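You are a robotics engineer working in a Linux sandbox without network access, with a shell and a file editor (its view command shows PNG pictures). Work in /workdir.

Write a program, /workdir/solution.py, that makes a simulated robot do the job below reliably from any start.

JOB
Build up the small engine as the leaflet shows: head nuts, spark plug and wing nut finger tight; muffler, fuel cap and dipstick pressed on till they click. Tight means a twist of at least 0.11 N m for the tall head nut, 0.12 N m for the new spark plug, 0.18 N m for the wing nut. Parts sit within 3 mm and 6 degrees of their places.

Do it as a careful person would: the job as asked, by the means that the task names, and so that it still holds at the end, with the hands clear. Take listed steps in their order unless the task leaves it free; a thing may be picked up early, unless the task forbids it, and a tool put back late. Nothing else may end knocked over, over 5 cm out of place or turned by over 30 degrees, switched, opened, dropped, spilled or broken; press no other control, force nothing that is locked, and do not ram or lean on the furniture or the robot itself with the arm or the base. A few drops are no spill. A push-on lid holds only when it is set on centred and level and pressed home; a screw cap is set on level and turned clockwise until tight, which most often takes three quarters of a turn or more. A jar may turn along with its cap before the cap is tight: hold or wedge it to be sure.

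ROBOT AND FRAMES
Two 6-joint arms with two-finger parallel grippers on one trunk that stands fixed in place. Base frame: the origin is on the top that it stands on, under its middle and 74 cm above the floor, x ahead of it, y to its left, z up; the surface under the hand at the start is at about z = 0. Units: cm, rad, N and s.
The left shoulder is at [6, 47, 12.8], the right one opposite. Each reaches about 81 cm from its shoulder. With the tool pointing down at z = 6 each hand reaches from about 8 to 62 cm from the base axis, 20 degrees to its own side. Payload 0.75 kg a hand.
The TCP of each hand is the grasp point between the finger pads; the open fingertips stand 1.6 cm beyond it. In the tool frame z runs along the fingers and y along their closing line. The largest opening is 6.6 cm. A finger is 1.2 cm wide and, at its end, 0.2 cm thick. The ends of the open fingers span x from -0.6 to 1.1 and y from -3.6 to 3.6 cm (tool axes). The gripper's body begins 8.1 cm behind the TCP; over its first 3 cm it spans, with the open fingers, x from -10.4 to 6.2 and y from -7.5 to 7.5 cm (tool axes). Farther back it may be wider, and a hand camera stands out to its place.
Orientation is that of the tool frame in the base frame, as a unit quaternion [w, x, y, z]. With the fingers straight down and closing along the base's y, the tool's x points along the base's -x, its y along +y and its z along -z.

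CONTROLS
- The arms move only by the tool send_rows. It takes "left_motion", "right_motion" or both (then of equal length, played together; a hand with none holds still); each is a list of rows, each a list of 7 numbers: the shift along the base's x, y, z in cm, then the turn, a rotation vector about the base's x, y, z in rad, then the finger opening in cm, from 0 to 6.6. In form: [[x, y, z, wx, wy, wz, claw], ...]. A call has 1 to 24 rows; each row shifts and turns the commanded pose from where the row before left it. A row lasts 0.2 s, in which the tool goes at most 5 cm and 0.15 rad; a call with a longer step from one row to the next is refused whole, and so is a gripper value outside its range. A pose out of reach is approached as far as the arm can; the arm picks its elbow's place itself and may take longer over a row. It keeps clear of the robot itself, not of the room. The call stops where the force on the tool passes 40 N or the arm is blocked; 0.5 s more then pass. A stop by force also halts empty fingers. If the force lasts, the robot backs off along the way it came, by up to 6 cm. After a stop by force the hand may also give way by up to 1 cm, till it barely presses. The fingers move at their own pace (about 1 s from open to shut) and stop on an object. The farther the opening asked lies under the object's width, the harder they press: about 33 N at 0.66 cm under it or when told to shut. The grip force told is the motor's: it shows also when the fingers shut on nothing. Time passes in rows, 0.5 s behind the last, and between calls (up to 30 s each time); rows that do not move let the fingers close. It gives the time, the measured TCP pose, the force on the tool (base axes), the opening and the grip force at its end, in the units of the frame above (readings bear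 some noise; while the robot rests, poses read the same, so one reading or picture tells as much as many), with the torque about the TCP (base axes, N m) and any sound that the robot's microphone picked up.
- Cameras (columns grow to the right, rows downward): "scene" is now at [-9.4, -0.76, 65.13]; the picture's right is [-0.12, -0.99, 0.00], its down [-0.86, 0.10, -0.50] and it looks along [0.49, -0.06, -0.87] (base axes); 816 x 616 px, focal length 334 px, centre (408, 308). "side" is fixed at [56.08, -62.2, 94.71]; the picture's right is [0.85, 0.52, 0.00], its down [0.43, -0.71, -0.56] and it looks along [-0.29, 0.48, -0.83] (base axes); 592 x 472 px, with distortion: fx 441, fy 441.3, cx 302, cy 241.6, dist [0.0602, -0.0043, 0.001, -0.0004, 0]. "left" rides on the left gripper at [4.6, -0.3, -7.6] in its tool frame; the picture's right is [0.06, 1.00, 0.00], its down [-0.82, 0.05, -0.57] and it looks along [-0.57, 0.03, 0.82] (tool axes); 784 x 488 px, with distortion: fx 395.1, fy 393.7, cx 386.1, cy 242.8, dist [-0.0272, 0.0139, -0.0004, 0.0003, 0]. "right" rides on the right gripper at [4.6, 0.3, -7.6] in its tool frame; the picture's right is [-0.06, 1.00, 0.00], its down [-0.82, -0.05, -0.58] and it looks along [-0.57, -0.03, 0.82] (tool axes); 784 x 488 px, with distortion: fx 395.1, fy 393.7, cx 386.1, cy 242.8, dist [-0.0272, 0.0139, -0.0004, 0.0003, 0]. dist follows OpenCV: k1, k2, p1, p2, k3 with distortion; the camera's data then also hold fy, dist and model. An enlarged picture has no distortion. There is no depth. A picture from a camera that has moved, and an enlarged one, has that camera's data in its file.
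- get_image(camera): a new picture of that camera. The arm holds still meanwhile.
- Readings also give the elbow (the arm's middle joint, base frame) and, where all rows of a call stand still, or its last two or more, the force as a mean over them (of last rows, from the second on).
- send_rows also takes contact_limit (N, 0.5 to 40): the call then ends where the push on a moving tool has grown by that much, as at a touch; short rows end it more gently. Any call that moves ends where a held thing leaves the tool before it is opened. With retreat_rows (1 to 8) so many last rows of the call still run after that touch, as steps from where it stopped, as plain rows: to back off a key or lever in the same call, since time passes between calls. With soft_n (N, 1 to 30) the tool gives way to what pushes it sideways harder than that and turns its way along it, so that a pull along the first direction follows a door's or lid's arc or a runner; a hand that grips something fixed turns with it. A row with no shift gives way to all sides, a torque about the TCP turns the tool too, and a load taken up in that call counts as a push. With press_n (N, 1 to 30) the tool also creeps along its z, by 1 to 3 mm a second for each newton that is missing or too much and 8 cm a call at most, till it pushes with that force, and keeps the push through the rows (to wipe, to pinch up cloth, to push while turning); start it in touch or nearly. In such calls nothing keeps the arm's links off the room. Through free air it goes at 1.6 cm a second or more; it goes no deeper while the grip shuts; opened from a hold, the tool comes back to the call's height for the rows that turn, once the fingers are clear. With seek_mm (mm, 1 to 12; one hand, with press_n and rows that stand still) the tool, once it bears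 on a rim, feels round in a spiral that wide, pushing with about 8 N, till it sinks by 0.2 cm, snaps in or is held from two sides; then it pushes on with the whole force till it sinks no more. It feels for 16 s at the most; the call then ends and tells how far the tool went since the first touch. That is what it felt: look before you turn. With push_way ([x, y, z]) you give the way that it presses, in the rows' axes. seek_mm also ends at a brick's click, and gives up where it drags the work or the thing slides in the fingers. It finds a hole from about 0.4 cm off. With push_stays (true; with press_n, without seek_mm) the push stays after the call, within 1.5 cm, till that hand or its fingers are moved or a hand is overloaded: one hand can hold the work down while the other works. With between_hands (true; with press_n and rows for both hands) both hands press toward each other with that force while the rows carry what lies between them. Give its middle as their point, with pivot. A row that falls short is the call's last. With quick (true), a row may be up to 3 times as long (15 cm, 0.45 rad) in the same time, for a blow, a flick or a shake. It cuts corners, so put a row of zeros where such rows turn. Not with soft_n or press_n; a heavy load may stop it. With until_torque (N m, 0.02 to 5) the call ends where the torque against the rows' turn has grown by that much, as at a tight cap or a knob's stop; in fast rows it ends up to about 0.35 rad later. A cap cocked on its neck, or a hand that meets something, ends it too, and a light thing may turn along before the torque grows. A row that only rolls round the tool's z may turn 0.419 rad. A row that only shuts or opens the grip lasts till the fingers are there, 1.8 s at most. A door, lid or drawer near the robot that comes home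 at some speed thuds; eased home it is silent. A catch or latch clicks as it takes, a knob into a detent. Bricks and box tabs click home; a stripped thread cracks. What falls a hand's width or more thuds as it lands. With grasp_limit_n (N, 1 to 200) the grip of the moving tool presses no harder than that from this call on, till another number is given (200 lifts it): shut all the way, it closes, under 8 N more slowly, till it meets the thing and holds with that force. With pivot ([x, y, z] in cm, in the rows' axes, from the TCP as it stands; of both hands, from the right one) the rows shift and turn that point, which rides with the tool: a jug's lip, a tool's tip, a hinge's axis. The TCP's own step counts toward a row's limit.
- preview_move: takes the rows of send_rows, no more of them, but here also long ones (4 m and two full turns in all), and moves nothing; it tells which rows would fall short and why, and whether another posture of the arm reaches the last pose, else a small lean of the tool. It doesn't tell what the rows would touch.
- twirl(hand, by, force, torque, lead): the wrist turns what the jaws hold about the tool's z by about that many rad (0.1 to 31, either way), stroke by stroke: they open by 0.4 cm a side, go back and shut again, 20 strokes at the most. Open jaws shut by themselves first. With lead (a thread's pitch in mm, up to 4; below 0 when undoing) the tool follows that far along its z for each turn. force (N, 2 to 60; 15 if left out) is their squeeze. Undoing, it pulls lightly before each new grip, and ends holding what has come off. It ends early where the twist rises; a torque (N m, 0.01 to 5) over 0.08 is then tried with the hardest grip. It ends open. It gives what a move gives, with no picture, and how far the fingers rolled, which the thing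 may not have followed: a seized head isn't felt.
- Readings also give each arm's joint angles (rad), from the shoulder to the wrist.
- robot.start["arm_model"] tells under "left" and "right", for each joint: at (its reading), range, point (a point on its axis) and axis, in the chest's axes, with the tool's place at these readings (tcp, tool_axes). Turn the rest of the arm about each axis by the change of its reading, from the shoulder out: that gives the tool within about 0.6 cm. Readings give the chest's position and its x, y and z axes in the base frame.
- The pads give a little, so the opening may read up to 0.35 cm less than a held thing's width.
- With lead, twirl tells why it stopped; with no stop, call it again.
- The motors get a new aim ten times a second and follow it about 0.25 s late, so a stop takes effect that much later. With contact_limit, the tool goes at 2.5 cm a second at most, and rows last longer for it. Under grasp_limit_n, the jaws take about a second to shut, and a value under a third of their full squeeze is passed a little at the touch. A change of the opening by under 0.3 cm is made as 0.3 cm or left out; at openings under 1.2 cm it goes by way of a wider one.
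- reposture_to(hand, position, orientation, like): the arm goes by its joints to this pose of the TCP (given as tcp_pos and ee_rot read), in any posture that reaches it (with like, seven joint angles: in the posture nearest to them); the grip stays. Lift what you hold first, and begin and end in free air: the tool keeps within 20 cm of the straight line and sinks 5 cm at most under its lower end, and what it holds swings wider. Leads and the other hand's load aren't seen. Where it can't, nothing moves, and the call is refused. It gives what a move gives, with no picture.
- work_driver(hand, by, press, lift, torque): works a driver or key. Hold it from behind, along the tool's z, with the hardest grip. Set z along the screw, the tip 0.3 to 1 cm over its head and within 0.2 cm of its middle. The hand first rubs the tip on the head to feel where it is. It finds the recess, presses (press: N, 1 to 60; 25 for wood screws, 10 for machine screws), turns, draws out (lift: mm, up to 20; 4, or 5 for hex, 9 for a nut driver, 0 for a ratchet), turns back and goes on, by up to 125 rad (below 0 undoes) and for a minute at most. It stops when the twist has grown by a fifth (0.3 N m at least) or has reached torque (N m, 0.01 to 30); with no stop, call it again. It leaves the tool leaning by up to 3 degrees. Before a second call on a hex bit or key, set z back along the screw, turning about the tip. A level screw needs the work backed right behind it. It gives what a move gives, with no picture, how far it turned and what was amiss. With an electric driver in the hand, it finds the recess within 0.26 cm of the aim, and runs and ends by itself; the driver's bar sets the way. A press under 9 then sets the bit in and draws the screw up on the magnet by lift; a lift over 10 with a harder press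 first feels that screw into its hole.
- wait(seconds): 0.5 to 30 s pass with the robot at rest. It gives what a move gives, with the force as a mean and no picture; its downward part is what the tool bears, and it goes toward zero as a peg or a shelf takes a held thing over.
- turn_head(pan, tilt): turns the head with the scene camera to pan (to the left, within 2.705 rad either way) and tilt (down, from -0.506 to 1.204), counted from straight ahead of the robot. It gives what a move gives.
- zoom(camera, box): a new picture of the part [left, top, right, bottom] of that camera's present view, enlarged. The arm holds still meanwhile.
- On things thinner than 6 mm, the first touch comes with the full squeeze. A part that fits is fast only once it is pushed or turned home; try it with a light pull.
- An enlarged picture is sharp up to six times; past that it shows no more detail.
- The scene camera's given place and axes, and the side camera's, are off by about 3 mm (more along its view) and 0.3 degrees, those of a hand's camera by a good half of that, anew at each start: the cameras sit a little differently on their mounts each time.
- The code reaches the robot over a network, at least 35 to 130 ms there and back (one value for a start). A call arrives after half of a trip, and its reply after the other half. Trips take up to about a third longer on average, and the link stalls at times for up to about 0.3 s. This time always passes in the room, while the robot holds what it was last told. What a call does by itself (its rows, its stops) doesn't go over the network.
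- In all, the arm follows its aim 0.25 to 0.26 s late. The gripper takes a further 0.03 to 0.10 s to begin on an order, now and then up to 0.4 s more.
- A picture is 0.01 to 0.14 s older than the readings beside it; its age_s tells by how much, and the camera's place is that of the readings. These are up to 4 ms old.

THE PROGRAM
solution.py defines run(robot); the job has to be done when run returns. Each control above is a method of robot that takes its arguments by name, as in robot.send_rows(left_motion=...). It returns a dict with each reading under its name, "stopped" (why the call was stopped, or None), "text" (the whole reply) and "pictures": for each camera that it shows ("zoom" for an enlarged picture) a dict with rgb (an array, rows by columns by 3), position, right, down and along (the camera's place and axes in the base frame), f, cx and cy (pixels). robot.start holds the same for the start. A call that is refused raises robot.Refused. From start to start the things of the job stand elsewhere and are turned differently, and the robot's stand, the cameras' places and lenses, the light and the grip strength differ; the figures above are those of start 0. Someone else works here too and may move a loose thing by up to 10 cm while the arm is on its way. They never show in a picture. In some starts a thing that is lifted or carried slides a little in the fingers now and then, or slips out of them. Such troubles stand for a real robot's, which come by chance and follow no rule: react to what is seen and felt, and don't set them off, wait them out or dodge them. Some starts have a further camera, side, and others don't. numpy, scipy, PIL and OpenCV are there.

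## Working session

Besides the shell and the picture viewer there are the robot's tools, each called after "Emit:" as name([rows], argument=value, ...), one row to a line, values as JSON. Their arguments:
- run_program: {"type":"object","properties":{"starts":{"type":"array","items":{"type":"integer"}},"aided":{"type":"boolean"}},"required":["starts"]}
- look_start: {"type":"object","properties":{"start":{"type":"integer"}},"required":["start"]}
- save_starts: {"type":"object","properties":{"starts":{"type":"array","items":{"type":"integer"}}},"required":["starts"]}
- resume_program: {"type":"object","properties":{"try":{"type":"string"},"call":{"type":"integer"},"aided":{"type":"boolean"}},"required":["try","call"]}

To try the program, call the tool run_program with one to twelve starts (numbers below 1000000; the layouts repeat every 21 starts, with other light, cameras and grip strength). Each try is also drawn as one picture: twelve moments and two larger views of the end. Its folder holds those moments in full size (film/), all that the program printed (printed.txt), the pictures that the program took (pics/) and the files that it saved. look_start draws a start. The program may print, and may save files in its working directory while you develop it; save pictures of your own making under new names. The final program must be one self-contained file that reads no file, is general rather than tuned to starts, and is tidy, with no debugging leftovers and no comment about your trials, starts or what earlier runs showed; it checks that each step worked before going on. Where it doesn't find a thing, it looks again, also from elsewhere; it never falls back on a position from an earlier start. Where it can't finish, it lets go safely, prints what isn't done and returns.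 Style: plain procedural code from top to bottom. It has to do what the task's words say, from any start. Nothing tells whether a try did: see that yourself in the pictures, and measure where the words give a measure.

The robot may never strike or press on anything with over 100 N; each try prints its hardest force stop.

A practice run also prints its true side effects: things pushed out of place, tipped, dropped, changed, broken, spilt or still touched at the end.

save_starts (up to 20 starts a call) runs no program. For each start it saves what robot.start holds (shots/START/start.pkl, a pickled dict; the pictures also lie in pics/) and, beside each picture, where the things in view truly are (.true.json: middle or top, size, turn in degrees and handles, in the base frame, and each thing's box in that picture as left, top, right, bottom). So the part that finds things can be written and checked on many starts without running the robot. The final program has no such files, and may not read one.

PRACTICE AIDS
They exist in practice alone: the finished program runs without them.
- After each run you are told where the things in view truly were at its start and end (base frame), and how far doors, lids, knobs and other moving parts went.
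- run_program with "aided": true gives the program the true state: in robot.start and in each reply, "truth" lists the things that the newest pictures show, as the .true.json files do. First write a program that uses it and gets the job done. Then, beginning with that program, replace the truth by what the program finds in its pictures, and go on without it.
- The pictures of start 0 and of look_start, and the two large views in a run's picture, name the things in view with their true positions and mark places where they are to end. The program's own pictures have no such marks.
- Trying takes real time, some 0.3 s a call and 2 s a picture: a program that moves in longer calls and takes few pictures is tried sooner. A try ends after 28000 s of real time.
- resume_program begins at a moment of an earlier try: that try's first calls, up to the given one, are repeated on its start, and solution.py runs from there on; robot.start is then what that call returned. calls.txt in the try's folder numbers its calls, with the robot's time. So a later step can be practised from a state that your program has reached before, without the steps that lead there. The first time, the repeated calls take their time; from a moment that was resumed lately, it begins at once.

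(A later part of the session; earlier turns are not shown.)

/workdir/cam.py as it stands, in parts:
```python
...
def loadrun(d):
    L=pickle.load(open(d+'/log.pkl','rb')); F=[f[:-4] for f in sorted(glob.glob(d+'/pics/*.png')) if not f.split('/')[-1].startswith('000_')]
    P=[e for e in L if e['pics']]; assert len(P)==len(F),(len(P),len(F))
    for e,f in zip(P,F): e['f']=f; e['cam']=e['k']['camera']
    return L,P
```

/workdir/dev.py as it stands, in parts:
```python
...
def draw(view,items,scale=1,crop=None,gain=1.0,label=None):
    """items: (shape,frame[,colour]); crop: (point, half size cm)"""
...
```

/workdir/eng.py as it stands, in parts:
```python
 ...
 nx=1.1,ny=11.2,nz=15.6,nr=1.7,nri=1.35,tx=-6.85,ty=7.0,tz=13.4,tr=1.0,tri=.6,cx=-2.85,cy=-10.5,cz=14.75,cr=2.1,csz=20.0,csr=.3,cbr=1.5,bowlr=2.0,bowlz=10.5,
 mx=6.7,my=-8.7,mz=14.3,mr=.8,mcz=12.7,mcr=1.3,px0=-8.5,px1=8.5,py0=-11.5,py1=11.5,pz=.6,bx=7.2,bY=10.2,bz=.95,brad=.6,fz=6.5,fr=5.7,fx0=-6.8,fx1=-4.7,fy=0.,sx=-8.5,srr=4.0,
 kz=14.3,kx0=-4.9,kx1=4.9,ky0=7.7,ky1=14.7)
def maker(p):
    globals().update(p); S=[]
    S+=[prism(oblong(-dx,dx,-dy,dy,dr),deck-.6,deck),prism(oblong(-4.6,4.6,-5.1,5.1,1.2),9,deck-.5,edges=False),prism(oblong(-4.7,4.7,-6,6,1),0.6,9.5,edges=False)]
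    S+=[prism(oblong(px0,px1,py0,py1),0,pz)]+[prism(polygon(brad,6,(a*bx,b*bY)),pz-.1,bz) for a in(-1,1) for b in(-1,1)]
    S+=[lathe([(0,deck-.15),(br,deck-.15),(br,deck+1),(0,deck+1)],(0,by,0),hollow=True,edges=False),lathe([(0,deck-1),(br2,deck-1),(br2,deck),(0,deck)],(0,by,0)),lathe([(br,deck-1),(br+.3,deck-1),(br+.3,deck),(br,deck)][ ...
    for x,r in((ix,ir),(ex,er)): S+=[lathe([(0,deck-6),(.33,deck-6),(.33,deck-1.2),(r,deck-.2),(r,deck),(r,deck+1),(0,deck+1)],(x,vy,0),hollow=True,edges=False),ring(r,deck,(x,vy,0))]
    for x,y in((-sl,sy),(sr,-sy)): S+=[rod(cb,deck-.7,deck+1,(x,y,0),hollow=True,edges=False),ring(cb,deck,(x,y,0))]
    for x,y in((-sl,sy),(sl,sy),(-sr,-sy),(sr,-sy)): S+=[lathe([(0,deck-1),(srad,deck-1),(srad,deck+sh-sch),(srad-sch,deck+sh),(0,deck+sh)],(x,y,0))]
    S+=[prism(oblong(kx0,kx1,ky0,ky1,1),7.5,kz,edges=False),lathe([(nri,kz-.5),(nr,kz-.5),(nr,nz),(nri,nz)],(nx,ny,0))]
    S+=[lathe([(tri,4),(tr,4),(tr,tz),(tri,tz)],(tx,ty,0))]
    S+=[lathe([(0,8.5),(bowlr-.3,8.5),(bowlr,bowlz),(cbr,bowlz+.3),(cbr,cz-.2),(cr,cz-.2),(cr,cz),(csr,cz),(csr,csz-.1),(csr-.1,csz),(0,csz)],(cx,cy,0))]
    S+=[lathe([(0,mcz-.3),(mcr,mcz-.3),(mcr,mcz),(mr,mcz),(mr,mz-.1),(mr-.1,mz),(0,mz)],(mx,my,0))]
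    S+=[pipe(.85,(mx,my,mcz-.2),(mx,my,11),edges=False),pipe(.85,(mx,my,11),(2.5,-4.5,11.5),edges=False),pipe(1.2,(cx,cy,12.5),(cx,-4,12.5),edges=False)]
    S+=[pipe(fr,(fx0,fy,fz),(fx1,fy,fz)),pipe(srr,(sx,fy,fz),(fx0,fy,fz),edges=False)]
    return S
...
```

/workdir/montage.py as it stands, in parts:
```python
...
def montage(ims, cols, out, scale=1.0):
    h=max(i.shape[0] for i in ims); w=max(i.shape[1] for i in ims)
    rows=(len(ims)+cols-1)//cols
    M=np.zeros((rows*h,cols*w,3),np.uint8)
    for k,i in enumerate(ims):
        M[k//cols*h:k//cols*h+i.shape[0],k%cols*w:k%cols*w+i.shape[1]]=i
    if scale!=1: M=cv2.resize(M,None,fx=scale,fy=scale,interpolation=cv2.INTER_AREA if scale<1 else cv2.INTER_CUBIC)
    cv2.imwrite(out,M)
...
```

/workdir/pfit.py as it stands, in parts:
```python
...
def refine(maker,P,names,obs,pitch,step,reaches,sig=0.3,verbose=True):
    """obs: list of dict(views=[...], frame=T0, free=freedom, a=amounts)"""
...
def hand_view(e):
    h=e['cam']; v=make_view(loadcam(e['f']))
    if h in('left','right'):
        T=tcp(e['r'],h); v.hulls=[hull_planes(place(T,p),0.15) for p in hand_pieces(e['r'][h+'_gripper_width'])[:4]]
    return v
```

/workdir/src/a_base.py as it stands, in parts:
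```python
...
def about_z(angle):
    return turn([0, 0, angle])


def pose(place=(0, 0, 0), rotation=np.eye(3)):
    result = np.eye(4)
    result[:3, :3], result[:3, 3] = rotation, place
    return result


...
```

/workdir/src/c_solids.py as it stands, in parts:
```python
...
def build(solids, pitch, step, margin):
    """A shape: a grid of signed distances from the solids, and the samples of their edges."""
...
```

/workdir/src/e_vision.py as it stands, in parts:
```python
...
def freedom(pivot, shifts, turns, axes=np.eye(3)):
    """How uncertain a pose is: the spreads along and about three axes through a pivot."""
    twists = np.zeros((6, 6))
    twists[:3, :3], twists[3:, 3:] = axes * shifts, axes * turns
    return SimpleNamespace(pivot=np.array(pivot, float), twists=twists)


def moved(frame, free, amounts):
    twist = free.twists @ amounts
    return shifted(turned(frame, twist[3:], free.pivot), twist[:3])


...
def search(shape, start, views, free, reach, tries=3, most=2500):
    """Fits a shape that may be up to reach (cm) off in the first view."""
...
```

View /workdir/v/a.png

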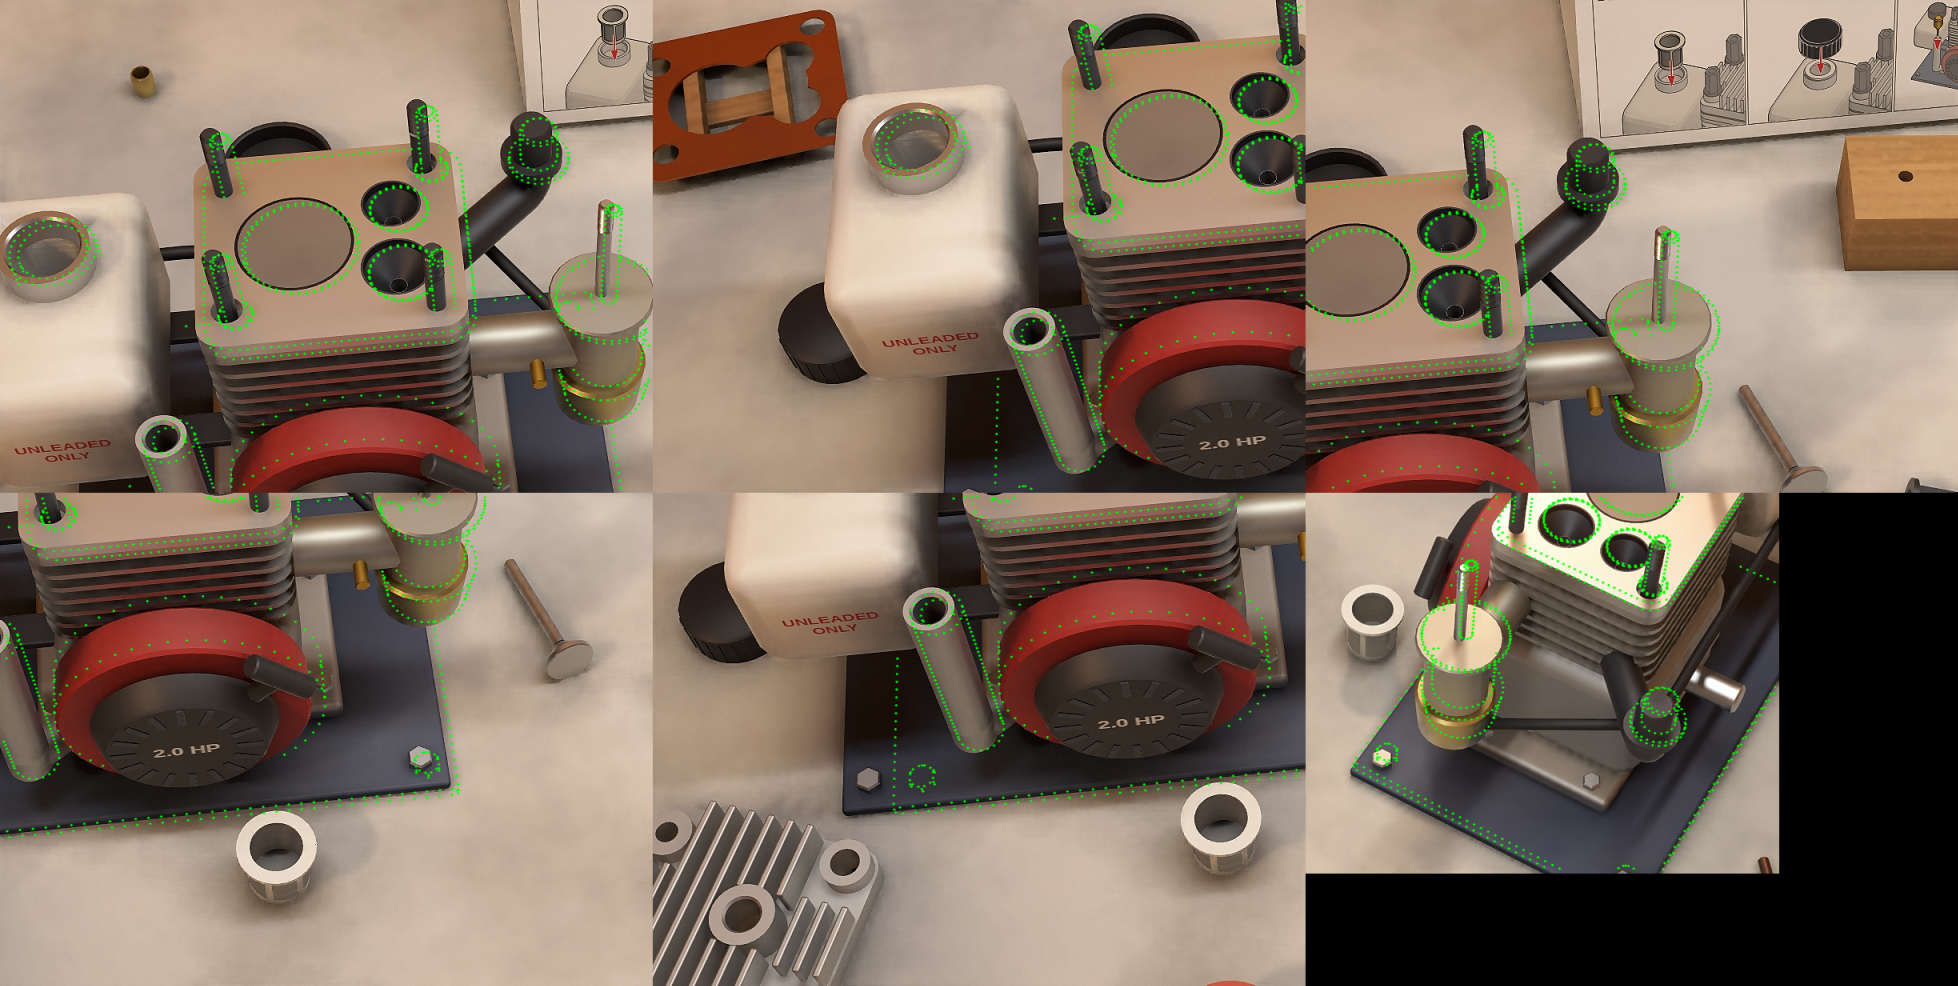

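```bash
cd /workdir; sed -i 's/py1=11.5/py1=13.7/; s/bx=7.2,bY=10.2/bx=7.1,bY=10.1,bY1=12.3/; s/fz=6.5,fr=5.7/fz=6.3,fr=5.3/; s/(a\*bx,b\*bY))/(a*bx,b))/; s/for b in(-1,1)\]/for b in(-bY,bY1)]/' eng.py
cat > eng2.py <<'E'
from eng import *
L,Pc=loadrun('runs/005_start0'); E0=pose((32.22,2.8,0),about_z(-.01))
sh_=build(maker(P),.3,.15,.6); V=[hand_view(e) for e in Pc]
G=[V[0:5],V[5:8]]+[V[k:k+2] for k in range(8,len(V),2)]; obs=[]
for k,g in enumerate(G):
    t=time.time()
    fr_=freedom(g[0].frame[:3,3],[.6]*3,[3*DEG if k>1 else .6*DEG]*3)
    r=search(sh_,E0,g,fr_,3.0 if k>1 else 1.); print(k,round(r.score,2),r.count,r.amounts,round(time.time()-t,2))
    if r.score>.25: obs.append(dict(views=g,frame=E0,free=fr_,a=r.amounts,k=k))
names=[n for n in P if n not in('sy','deck','kz','kx0','kx1','ky0','ky1','sx','srr')]
Q=refine(maker,P,names,obs,.3,.15,[.35,.3,.2,.15,.1,.08,.06,.05])
for o in obs: print(o['k'],o['score'],o['a'])
pickle.dump((Q,[(o['k'],moved(o['frame'],o['free'],o['a'])) for o in obs]),open('eng.pkl','wb'))
sh_=build(maker(Q),.3,.15,.6); O={o['k']:o for o in obs}
montage([draw(G[k][j],[(sh_,moved(O[k]['frame'],O[k]['free'],O[k]['a']))],gain=1.3) for k,j in ((0,0),(0,1),(0,3),(8,1),(14,1),(16,1))],3,'v/a.png',.8)
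E
time python3 eng2.py
```

```text
0 0.53 3785 [ 0.109 -0.188  0.731 -0.232  0.127  1.013] 0.28
1 0.53 3025 [ 0.341  0.042  1.008 -0.752  0.133  0.182] 0.16
2 0.52 1744 [-0.244 -0.836  0.471  0.098 -0.362 -0.162] 0.11
3 0.57 1882 [-0.406 -0.764  0.662 -0.047 -0.46  -0.121] 0.11
4 0.49 1813 [-0.365 -0.672  0.522  0.171 -0.498 -0.352] 0.13
5 0.51 2107 [-0.577 -0.797  0.422  0.244 -0.449 -0.191] 0.13
6 0.5 1749 [-0.45  -0.818  0.324  0.099 -0.424 -0.259] 0.11
7 0.48 1642 [-0.228 -0.498 -0.096  0.285 -0.399 -0.632] 0.13
8 0.52 1605 [-0.267 -0.411 -0.333 -0.108 -0.48  -0.369] 0.13
9 0.48 1331 [-0.361 -0.184  0.117  0.199 -0.243 -0.268] 0.12
10 0.49 880 [-0.545 -0.794  0.897  0.    -0.471 -0.352] 0.1
11 0.49 1484 [-0.274 -0.6   -0.009  0.36  -0.366 -0.662] 0.2
12 0.56 2031 [-1.187 -0.059  0.044 -0.029 -0.89   0.213] 0.12
13 0.53 1907 [-0.787 -0.35   0.399 -0.137 -1.006  0.566] 0.13
14 0.55 1453 [-0.804  0.015  0.174 -0.149 -0.886  0.355] 0.11
15 0.43 1891 [-0.818 -0.536 -0.129 -0.505 -0.894  0.331] 0.12
16 0.5 1704 [-1.092 -0.122  0.159 -0.226 -1.026  0.231] 0.12
17 0.47 2215 [-0.21  -0.005  0.211 -0.504 -0.737  0.263] 0.13
18 0.44 1463 [-1.199 -0.167  0.37   0.031 -0.948  0.688] 0.12
19 0.42 1610 [-0.998 -0.599 -0.221 -0.683 -0.775  0.325] 0.27
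dx=4.711, dy=5.212, dr=1.017, sl=3.001, sr=3.602, sh=3.232, srad=0.368, sch=0.075, by=1.302, br=2.335, br2=2.335, ix=-1.571, vy=-2.585, ex=1.638, ir=1.339, er=1.141, cb=0.599, nx=1.201, ny=11.200, nz=15.605, nr=1.845, nri=1.536, tx=-6.799, ty=7.000, tz=13.395, tr=0.984, tri=0.613, cx=-2.999, cy=-10.500, cz=14.907, cr=2.017, csz=20.110, csr=0.276, cbr=1.595, bowlr=1.990, bowlz=10.342, mx=6.600, my=-8.796, mz=14.377, mr=0.859, mcz=12.679, mcr=1.340, px0=-8.471, px1=8.483, py0=-11.468, py1=13.474, pz=0.392, bx=7.219, bY=10.223, bY1=12.192, bz=0.957, brad=0.585, fz=6.289, fr=5.394, fx0=-7.052, fx1=-4.843, fy=-0.003
0 [0.72 0.77 0.7  0.66 0.73] [ 0.085 -0.767  0.253  0.381 -0.154  1.125]
1 [0.75 0.73 0.74] [ 0.916 -0.025  0.049 -0.277  0.164  0.755]
2 [0.69 0.75] [-0.435 -0.927  0.386  0.175 -0.477 -0.107]
3 [0.7  0.72] [-0.394 -1.014  0.477  0.096 -0.514 -0.081]
4 [0.63 0.65] [-0.518 -0.897  0.45   0.275 -0.597 -0.258]
5 [0.68 0.73] [-0.685 -0.77   0.323  0.284 -0.413 -0.062]
6 [0.65 0.7 ] [-0.535 -0.882  0.368  0.223 -0.463 -0.199]
7 [0.55 0.61] [-0.88  -0.749  0.155  0.441 -0.503 -0.378]
8 [0.66 0.7 ] [-0.41  -0.667  0.236  0.135 -0.453 -0.265]
9 [0.63 0.69] [-0.705 -0.673  0.237  0.358 -0.396 -0.244]
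10 [0.64 0.73] [-0.468 -1.205  0.656  0.091 -0.565 -0.234]
11 [0.54 0.62] [-0.915 -0.844  0.135  0.467 -0.467 -0.428]
12 [0.71 0.71] [-1.092 -0.179  0.042  0.034 -0.858  0.272]
13 [0.63 0.68] [-0.642 -0.381  0.244 -0.058 -0.983  0.627]
14 [0.7  0.71] [-0.787  0.005  0.062 -0.084 -0.88   0.353]
15 [0.51 0.57] [-0.324 -0.724 -0.168 -0.506 -0.926  0.543]
16 [0.65 0.69] [-0.524 -0.293  0.09  -0.151 -0.914  0.466]
17 [0.58 0.64] [-0.254  0.162 -0.077 -0.411 -0.81   0.315]
18 [0.56 0.55] [-1.034 -0.317  0.448  0.092 -0.853  0.764]
19 [0.49 0.58] [-0.415 -0.762 -0.295 -0.677 -0.833  0.554]
real	0m22.506s
user	0m24.237s
sys	0m0.756s
```

```bash
cd /workdir; ls; wc -l src/*.py *.py
```

```text
__pycache__
an1.py
cam.py
dev.py
eng.pkl
eng.py
eng2.py
lib.py
montage.py
pfit.py
pics
runs
shots
solution.py
src
start0
v
   93 src/a_base.py
  138 src/c_solids.py
   25 src/d_robot_shape.py
  234 src/e_vision.py
   14 an1.py
   27 cam.py
   20 dev.py
   26 eng.py
   15 eng2.py
   82 lib.py
   15 montage.py
   46 pfit.py
   29 solution.py
  764 total
```

```bash
cd /workdir; cat src/a_base.py src/c_solids.py src/d_robot_shape.py src/e_vision.py
```

```text
"""Builds up the small engine as its leaflet shows.

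Every thing is described by a few simple solids. Their edges are fitted to the pictures, which tells
where the engine and the parts are, where the hands truly stand and how a part sits in the fingers.
The same solids serve to choose grasps and paths that touch nothing else. Units: cm, rad, N.
"""
from functools import lru_cache
from itertools import product
from types import SimpleNamespace

import cv2
import numpy as np
from scipy.ndimage import map_coordinates
from scipy.spatial import ConvexHull
from scipy.spatial.transform import Rotation

DEG = np.pi / 180
UP = np.array([0.0, 0.0, 1.0])
norm = np.linalg.norm


# ---------------------------------------------------------------- poses

def turn(vector):
    return cv2.Rodrigues(np.asarray(vector, float))[0]


def turn_vector(rotation):
    return Rotation.from_matrix(rotation).as_rotvec()


def about_x(angle):
    return turn([angle, 0, 0])


def about_y(angle):
    return turn([0, angle, 0])


def about_z(angle):
    return turn([0, 0, angle])


def pose(place=(0, 0, 0), rotation=np.eye(3)):
    result = np.eye(4)
    result[:3, :3], result[:3, 3] = rotation, place
    return result


def inverse(frame):
    return pose(-frame[:3, :3].T @ frame[:3, 3], frame[:3, :3].T)


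def place(frame, points):
    return np.asarray(points, float) @ frame[:3, :3].T + frame[:3, 3]


def shifted(frame, shift):
    return pose(frame[:3, 3] + shift, frame[:3, :3])


def turned(frame, vector, pivot):
    rotation = turn(vector)
    return pose(pivot + rotation @ (frame[:3, 3] - pivot), rotation @ frame[:3, :3])


def difference(start, end):
    """The shift and the turn that lead from one pose to another."""
    return np.r_[end[:3, 3] - start[:3, 3], turn_vector(end[:3, :3] @ start[:3, :3].T)]


def unit(vectors):
    return vectors / np.maximum(norm(vectors, axis=-1, keepdims=True), 1e-9)


def wrapped(angle, period=2 * np.pi):
    return (angle + period / 2) % period - period / 2


def heading(vector):
    return np.arctan2(vector[1], vector[0])


def tilt(frame):
    return np.arccos(np.clip(frame[2, 2], -1, 1))


def along(direction, origin=(0, 0, 0)):
    """A frame whose z points along the direction."""
    direction = unit(np.asarray(direction, float))
    return pose(origin, about_z(heading(direction)) @ about_y(np.arccos(direction[2])))


# ---------------------------------------------------------------- solids

def lathe(outline, at=(0, 0, 0), axis=UP, hollow=False, edges=True):
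    """A turned solid; its outline of (radius, height) runs from the foot outward, up and back."""
    return SimpleNamespace(outline=np.array(outline, float), span=None, frame=along(axis, at),
                           hollow=hollow, edges=edges)


def rod(radius, low, high, at=(0, 0, 0), **more):
    return lathe([(0, low), (radius, low), (radius, high), (0, high)], at, **more)


def pipe(radius, start, end, **more):
    way = np.subtract(end, start)
    return rod(radius, 0, norm(way), start, axis=way, **more)


def prism(outline, low, high, frame=np.eye(4), hollow=False, edges=True):
    return SimpleNamespace(outline=np.array(outline, float), span=(low, high), frame=frame,
                           hollow=hollow, edges=edges)


def polygon(radius, corners, centre=(0, 0), phase=0.0):
    angles = phase + np.arange(corners) * 2 * np.pi / corners
    return np.c_[np.cos(angles), np.sin(angles)] * radius + centre


def oblong(x0, x1, y0, y1, radius=0.0):
    corners = [(x1 - radius, y1 - radius), (x0 + radius, y1 - radius),
               (x0 + radius, y0 + radius), (x1 - radius, y0 + radius)]
    arc = np.linspace(0, np.pi / 2, 6 if radius else 1)
    return np.array([(x + radius * np.cos(k * np.pi / 2 + a), y + radius * np.sin(k * np.pi / 2 + a))
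                     for k, (x, y) in enumerate(corners) for a in arc])


def outline_distance(outline, u, v, skip_axis):
    """Signed distance of plane points from a closed outline."""
    nearest, inside = np.full(u.shape, 1e6, np.float32), np.zeros(u.shape, bool)
    for (u0, v0), (u1, v1) in zip(outline.tolist(), np.roll(outline, -1, 0).tolist()):
        du, dv = u1 - u0, v1 - v0
        if dv:
            inside ^= ((v0 > v) != (v1 > v)) & (u < u0 + (v - v0) * du / dv)
        if not (skip_axis and u0 == u1 == 0):
            share = np.clip(((u - u0) * du + (v - v0) * dv) / (du * du + dv * dv + 1e-12), 0, 1)
            nearest = np.minimum(nearest, (u - u0 - share * du) ** 2 + (v - v0 - share * dv) ** 2)
    return np.where(inside, -1, 1) * np.sqrt(nearest)


def solid_distance(solid, points):
    x, y, z = np.moveaxis(place(inverse(solid.frame), points).astype(np.float32), -1, 0)
    if solid.span is None:
        return outline_distance(solid.outline, np.hypot(x, y), z, True)
    side = outline_distance(solid.outline, x, y, False)
    end = np.maximum(solid.span[0] - z, z - solid.span[1])
    return np.minimum(np.maximum(side, end), 0) + np.hypot(np.maximum(side, 0), np.maximum(end, 0))


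def solid_box(solid):
    low, high = solid.outline.min(0), solid.outline.max(0)
    spans = [(-high[0], high[0])] * 2 + [(low[1], high[1])] if solid.span is None else \
        [*zip(low, high), solid.span]
    corners = place(solid.frame, list(product(*spans)))
    return corners.min(0), corners.max(0)


def spread(length, pitch, least=1, most=40):
    count = int(np.clip(round(length / pitch), least, most))
    return (np.arange(count) + 0.5) / count


def solid_edges(solid, pitch):
    """Samples of a solid's creases (point, tangent) and of the lines that may become its contour."""
    creases, flanks = [np.zeros((0, 6))], [np.zeros((0, 16))]
    frame, outline = solid.frame, solid.outline
    ways = np.roll(outline, -1, 0) - outline
    for corner, way, before in zip(outline, ways, np.roll(ways, 1, 0)):
        sharp = unit(way) @ unit(before) < np.cos(25 * DEG)
        lines = []
        if solid.span is not None:
            lines = [(np.r_[corner, z], np.r_[way, 0]) for z in solid.span]
            lines += [(np.r_[corner, solid.span[0]], UP * np.ptp(solid.span))] * bool(sharp)
        else:
            if sharp and corner[0] > 0:
                angles = 2 * np.pi * spread(2 * np.pi * corner[0], pitch, 12, 48)
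                ring = np.c_[np.cos(angles), np.sin(angles), 0 * angles]
                creases.append(np.c_[place(frame, ring * corner[0] + UP * corner[1]),
                                     np.cross(UP, ring) @ frame[:3, :3].T])
            if abs(way[1]) > 0.05 and corner[0] + way[0] / 2 > 0:
                flanks += [np.r_[frame[:3, 3], frame[:3, :3].T.ravel(), corner + share * way,
                                 way[0] / way[1], side][None]
                           for share in spread(norm(way), pitch) for side in (-1, 1)]
        for start, line in lines:
            points = start + spread(norm(line), pitch)[:, None] * line
            creases.append(np.c_[place(frame, points), np.tile(frame[:3, :3] @ unit(line), (len(points), 1))])
    return np.vstack(creases), np.vstack(flanks)


def contour(flanks, eye):
    """Where the turned flanks are grazed by the view from the eye."""
    origin, axes = flanks[:, :3], flanks[:, 3:12].reshape(-1, 3, 3)
    radius, height, slope, side = flanks[:, 12:].T
    x, y, z = np.einsum('nij,nj->in', axes, eye - origin)
    cosine = (radius + slope * (z - height)) / np.maximum(np.hypot(x, y), 1e-6)
    angle = np.arctan2(y, x) + side * np.arccos(np.clip(cosine, -1, 1))
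    outward = axes[:, 0] * np.cos(angle)[:, None] + axes[:, 1] * np.sin(angle)[:, None]
    points = origin + outward * radius[:, None] + axes[:, 2] * height[:, None]
    return np.c_[points, unit(outward * slope[:, None] + axes[:, 2])], np.abs(cosine) < 0.98


def build(solids, pitch, step, margin):
    """A shape: a grid of signed distances from the solids, and the samples of their edges."""
    boxes = [solid_box(solid) for solid in solids]
    low = np.min([box[0] for box in boxes], 0) - margin
    high = np.max([box[1] for box in boxes], 0) + margin
    grid = np.full(np.ceil((high - low) / step).astype(int) + 1, margin, np.float32)
    for solid, box in zip(solids, boxes):
        first = np.floor((box[0] - margin - low) / step + 1e-6).astype(int)
        last = np.minimum(np.ceil((box[1] + margin - low) / step).astype(int) + 1, grid.shape)
        for x in range(first[0], last[0], 16):
            block = np.s_[x:min(x + 16, last[0]), first[1]:last[1], first[2]:last[2]]
            distance = solid_distance(solid, np.moveaxis(np.mgrid[block], 0, -1) * step + low)
            grid[block] = np.maximum(grid[block], -distance) if solid.hollow else \
                np.minimum(grid[block], distance)
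    samples = [solid_edges(solid, pitch) for solid in solids if solid.edges] or [(np.zeros((0, 6)), np.zeros((0, 16)))]
    return SimpleNamespace(grid=grid, low=low, high=high, step=step, margin=margin, solids=solids,
                           middle=(low + high) / 2, size=norm(high - low - 2 * margin) / 2,
                           creases=np.vstack([s[0] for s in samples]), flanks=np.vstack([s[1] for s in samples]))


def distance_to(shape, points):
    """Signed distance of points (in the shape's frame) from it, at most the shape's margin."""
    cells = (points.reshape(-1, 3) - shape.low) / shape.step
    result = np.full(len(cells), shape.margin, np.float32)
    near = ((cells >= 0) & (cells <= np.array(shape.grid.shape) - 1)).all(1)
    result[near] = map_coordinates(shape.grid, cells[near].T, order=1)
    return result.reshape(points.shape[:-1])


# ---------------------------------------------------------------- the hand's shape (tool frame)

TIP = 1.6
FINGER_SECTIONS = [  # z, x from, x to, inner y, outer y, when shut
    (1.65, -0.55, 0.55, 0.0, 0.2), (-0.2, -1.0, 1.0, 0.05, 0.95), (-3.7, -2.0, 1.95, 0.4, 2.35),
    (-4.6, -2.3, 2.75, 0.45, 2.5), (-5.8, -2.6, 2.75, 0.45, 2.55), (-8.2, -2.0, 2.0, 0.45, 2.55)]
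HAND_BLOCKS = [  # rail, motor, camera, bracket
    list(product((-2.0, 2.0), (-7.5, 7.5), (-8.0, -11.2))),
    list(product((-3.6, 2.9), (-2.4, 2.4), (-9.2, -21.0))),
    [(x, y, z) for x, z in ((5.0, -7.2), (6.2, -8.7), (4.8, -9.7), (2.0, -9.3), (2.0, -8.4)) for y in (-1.3, 1.3)],
    [(x, y, z) for x, z in ((-9.6, -9.9), (-10.6, -12.6), (-6.6, -14.2), (-3.4, -13.4), (-3.4, -11.4))
     for y in (-2.8, 2.8)]]


def hand_pieces(opening):
    """The corners of the convex pieces that the hand is made of."""
    rings = [[(x, y + opening / 2, z) for x in (x0, x1) for y in (y0, y1)] for z, x0, x1, y0, y1 in FINGER_SECTIONS]
    finger = [np.vstack(rings[:3]), np.vstack(rings[2:])]
    return [piece * [1, side, 1] for piece in finger for side in (-1, 1)] + [np.array(b) for b in HAND_BLOCKS]


def hull_planes(corners, margin):
    return np.unique(ConvexHull(corners).equations.round(6), axis=0) - [0, 0, 0, margin]


# ---------------------------------------------------------------- fitting shapes to pictures

RAY_STEPS = np.cumsum(np.linspace(0.07, 0.45, 56))


def make_view(picture, frame=None):
    """A picture with its camera; hulls and things list what may stand in the way."""
    if frame is None:
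        axes = np.array([picture['right'], picture['down'], picture['along']]).T
        frame = pose(picture['position'], Rotation.from_matrix(axes).as_matrix())
    return SimpleNamespace(rgb=picture['rgb'], frame=frame, levels={}, hulls=[], things=[],
                           focal=np.array([picture['f'], picture.get('fy', picture['f'])]),
                           centre=np.array([picture['cx'], picture['cy']]) - 0.5,
                           dist=np.array(picture.get('dist', np.zeros(5)), float),
                           size=np.array(picture['rgb'].shape[1::-1]))


def project(view, points):
    local = place(inverse(view.frame), points)
    depth = np.maximum(local[..., 2], 1e-3)
    x, y = local[..., 0] / depth, local[..., 1] / depth
    k1, k2, p1, p2, _ = view.dist
    r2 = np.minimum(x * x + y * y, 4.0)
    bend = 1 + k1 * r2 + k2 * r2 * r2
    return np.stack([x * bend + 2 * p1 * x * y + p2 * (r2 + 2 * x * x),
                     y * bend + p1 * (r2 + 2 * y * y) + 2 * p2 * x * y], -1) * view.focal + view.centre


def in_picture(view, pixels, border=4):
    return ((pixels > border) & (pixels < view.size - 1 - border)).all(-1)


def pixels_per_cm(view, point):
    return view.focal[0] / max(place(inverse(view.frame), point)[2], 1.0)


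def level_image(view, level):
    """The logarithm of the picture, halved in size so many times."""
    if level not in view.levels:
        view.levels[level] = cv2.pyrDown(level_image(view, level - 1)) if level else \
            cv2.GaussianBlur(np.log(view.rgb.astype(np.float32) + 16), (0, 0), 0.7)
    return view.levels[level]


def sample(image, pixels):
    flat = pixels.reshape(len(pixels), -1, 2).astype(np.float32)
    values = cv2.remap(image, flat, None, cv2.INTER_LINEAR, borderMode=cv2.BORDER_REPLICATE)
    return values.reshape(pixels.shape[:-1] + image.shape[2:])


def hidden_by_shape(shape, frame, points, eye):
    points, eye = place(inverse(frame), points), place(inverse(frame), eye)
    ways = unit(eye - points)
    ahead = np.einsum('ij,ij->i', shape.middle - points, ways)
    near = (norm(points + ways * np.maximum(ahead, 0)[:, None] - shape.middle, axis=1) < shape.size)
    start = np.maximum(ahead[near] - shape.size, 0)[:, None]
    steps = RAY_STEPS[RAY_STEPS < 2 * shape.size]
    rays = points[near, None] + ways[near, None] * (start + steps)[..., None]
    near[near] = distance_to(shape, rays).min(1) < -0.2 * shape.step
    return near


def hidden_by_hull(planes, points, eye):
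    height, rate = points @ planes[:, :3].T + planes[:, 3], (eye - points) @ planes[:, :3].T
    cut = -height / np.where(np.abs(rate) < 1e-9, 1e-9, rate)
    return np.where(rate < 0, cut, 0).max(1).clip(0) < np.where(rate >= 0, cut, 1).min(1).clip(max=1)


def unhidden(view, points, border=4):
    """Which of the points the view shows."""
    eye = view.frame[:3, 3]
    seen = in_picture(view, project(view, points), border)
    for planes in view.hulls:
        seen[seen] = ~hidden_by_hull(planes, points[seen], eye)
    for shape, frame in view.things:
        seen[seen] = ~hidden_by_shape(shape, frame, points[seen], eye)
    return seen


def own_edges(shape, frame, eye, most):
    """Edge samples, in the shape's frame, that the shape itself doesn't hide."""
    eye = place(inverse(frame), eye)
    grazed, real = contour(shape.flanks, eye)
    edges = np.vstack([shape.creases, grazed[real]])
    edges = edges[np.abs(distance_to(shape, edges[:, :3])) < 0.6 * shape.step]
    edges = edges[norm(np.cross(edges[:, 3:], unit(eye - edges[:, :3])), axis=1) > 0.25]
    edges = edges[np.linspace(0, len(edges) - 1, min(len(edges), most)).astype(int)]
    return edges[~hidden_by_shape(shape, np.eye(4), edges[:, :3], eye)]


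def visible_edges(shape, frame, view, most=2500):
    edges = own_edges(shape, frame, view.frame[:3, 3], most)
    return edges[unhidden(view, place(frame, edges[:, :3]))]


def edge_pixels(view, frame, edges):
    """Where edge samples fall in the picture, and their normals there."""
    pixels = project(view, place(frame, edges[:, :3]))
    tangents = unit(project(view, place(frame, edges[:, :3] + 0.01 * edges[:, 3:])) - pixels)
    return pixels, tangents[:, ::-1] * [-1, 1]


def seek_edges(view, pixels, normals, reach):
    """The offset along each normal to the likeliest edge within reach, and how sure that edge is."""
    level = int(np.clip(np.log2(reach / 4), 0, 3))
    pitch = max(reach / 6, 0.5)
    count = int(np.ceil(reach / pitch)) + 2
    offsets = np.arange(-count, count + 1) * pitch
    line = (pixels[:, None] + normals[:, None] * offsets[:, None]) / 2 ** level
    aside = 1.2 * (normals[:, ::-1] * [-1, 1])[:, None]
    image = level_image(view, level)
    before, middle, after = (sample(image, line + k * aside) for k in (-1, 0, 1))
    profile = before + middle + after
    slope = norm(profile[:, 2:] - profile[:, :-2], axis=-1) / (6 * pitch / 2 ** level)
    askew = norm(after - before, axis=-1)[:, 2:-2] / 2.4
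    left, peak, right = slope[:, :-2], slope[:, 1:-1], slope[:, 2:]
    sure = (peak > left) * (peak >= right) * peak ** 2 / (peak ** 2 + 6 * askew ** 2 + 0.035 ** 2)
    merit = sure * peak ** 0.3 * np.exp(-(offsets[2:-2] / reach) ** 2)
    best = np.arange(len(pixels)), merit.argmax(1)
    fine = (left - right)[best] / np.minimum(2 * (left - 2 * peak + right)[best], -1e-9)
    return offsets[2:-2][best[1]] + pitch * fine.clip(-0.5, 0.5), sure[best]


def freedom(pivot, shifts, turns, axes=np.eye(3)):
    """How uncertain a pose is: the spreads along and about three axes through a pivot."""
    twists = np.zeros((6, 6))
    twists[:3, :3], twists[3:, 3:] = axes * shifts, axes * turns
    return SimpleNamespace(pivot=np.array(pivot, float), twists=twists)


def moved(frame, free, amounts):
    twist = free.twists @ amounts
    return shifted(turned(frame, twist[3:], free.pivot), twist[:3])


def edge_rates(view, points, normals, free):
    """How many pixels each point moves along its normal for each of the freedoms."""
    base = project(view, points)
    gradient = np.stack([((project(view, points + 1e-3 * axis) - base) * normals).sum(1) * 1e3
                         for axis in np.eye(3)], 1)
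    return np.c_[gradient, np.cross(points - free.pivot, gradient)] @ free.twists


def fit(shape, start, views, free, reaches, amounts=None, most=2500):
    """Fits a shape's pose to the edges in some views; each reach (cm) gives a finer round."""
    amounts = np.zeros(6) if amounts is None else np.array(amounts, float)
    information, score, count = np.eye(6), 0.0, 0
    for stage, reach in enumerate(reaches):
        frame = moved(start, free, amounts)
        if stage in (0, len(reaches) // 2):
            samples = [(view, visible_edges(shape, frame, view, most)) for view in views]
        rows = []
        for view, edges in samples:
            if len(edges) >= 8:
                points = place(frame, edges[:, :3])
                scale = pixels_per_cm(view, np.median(points, 0))
                span = max(reach * scale, 1.6)
                pixels, normals = edge_pixels(view, frame, edges)
                offsets, sure = seek_edges(view, pixels, normals, span)
                noise = np.hypot(0.3, 0.008 * scale) * np.sqrt(1 + len(edges) / 60) + 0.1 * span
                rows.append(np.c_[edge_rates(view, points, normals, free), offsets, sure,
                                  np.tile([span, noise, np.hypot(0.8, 0.025 * scale)], (len(edges), 1))])
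        if not rows:
            break
        rows = np.vstack(rows)
        rates, (offsets, sure, span, noise, tolerance) = rows[:, :6], rows[:, 6:].T
        change = np.zeros(6)
        for width in (0.7, 0.5, 0.35, 0.3):
            weights = sure / (1 + ((offsets - rates @ change) / (width * span)) ** 2) ** 2 / noise ** 2
            information = np.eye(6) + (rates.T * weights) @ rates
            change = np.linalg.solve(information, (rates.T * weights) @ offsets - amounts)
        amounts += change
        score = np.mean(sure * np.exp(-0.5 * ((offsets - rates @ change) / tolerance) ** 2))
        count = len(rows)
    return SimpleNamespace(frame=moved(start, free, amounts), amounts=amounts, score=score, count=count,
                           free=free, information=information)


def direction_image(view, level):
    """The doubled angle of the edges in the picture, as complex numbers of length one at most."""
    if ('direction', level) not in view.levels:
        image = level_image(view, level)
        gradient = (cv2.Sobel(image, -1, 1, 0) + 1j * cv2.Sobel(image, -1, 0, 1)) / 8
        doubled = (gradient ** 2).sum(-1) / ((np.abs(gradient) ** 2).sum(-1) + 0.05 ** 2)
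        view.levels['direction', level] = cv2.GaussianBlur(
            np.dstack([doubled.real, doubled.imag]), (0, 0), 0.8).view(np.complex64)[..., 0]
    return view.levels['direction', level]


def slide_scores(view, pixels, normals, level, reach):
    """How well edge samples match the picture for each shift up to reach (pixels of that level)."""
    image = direction_image(view, level)
    cells = np.round(pixels / 2 ** level).astype(int)
    low, high = cells.min(0) - reach, cells.max(0) + reach + 1
    patch = cv2.warpAffine(image[..., None].view(np.float32), np.c_[np.eye(2), -low], tuple(high - low),
                           flags=cv2.INTER_NEAREST)
    stencil = np.zeros((*(high - low - 2 * reach)[::-1], 2), np.float32)
    doubled = (normals @ [1, 1j]) ** 2
    np.add.at(stencil, tuple((cells - low - reach).T[::-1]), np.c_[doubled.real, doubled.imag])
    return cv2.matchTemplate(patch, stencil, cv2.TM_CCORR) / len(pixels)


def best_shifts(scores, level, count):
    """The highest peaks of slide_scores, as (score, shift in pixels)."""
    rows, columns = np.nonzero(scores == cv2.dilate(scores, np.ones((3, 3))))
    order = np.argsort(-scores[rows, columns])[:count]
    return [(scores[rows[k], columns[k]], (np.array([columns[k], rows[k]]) - len(scores) // 2) * 2 ** level)
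            for k in order]


def amounts_for_shift(view, point, free, shift):
    """The least unlikely change of pose that moves a point by a shift in the picture."""
    rates = edge_rates(view, np.array([point, point]), np.eye(2), free)
    return rates.T @ np.linalg.solve(rates @ rates.T + np.eye(2), shift)


def search(shape, start, views, free, reach, tries=3, most=2500):
    """Fits a shape that may be up to reach (cm) off in the first view."""
    view = views[0]
    edges = visible_edges(shape, start, view, min(most, 1200))
    if len(edges) < 8:
        return fit(shape, start, views, free, [0.1], most=most)
    middle = place(start, np.median(edges[:, :3], 0))
    scale = pixels_per_cm(view, middle)
    grain = np.clip(shape.size / 30, 0.04, 0.16)
    level = int(np.clip(round(np.log2(grain * scale)), 0, 3))
    scores = slide_scores(view, *edge_pixels(view, start, edges), level, int(reach * scale / 2 ** level) + 1)
    peaks = best_shifts(scores, level, tries)
    fits = [fit(shape, start, views, free, grain * np.array([4, 3, 2, 1.4, 1, 0.7, 0.5]).clip(0.04 / grain),
                amounts_for_shift(view, middle, free, shift), most)
            for score, shift in peaks if score >= 0.65 * peaks[0][0] or score == peaks[0][0]]
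    return max(fits, key=lambda result: result.score - 0.002 * result.amounts @ result.amounts)
```

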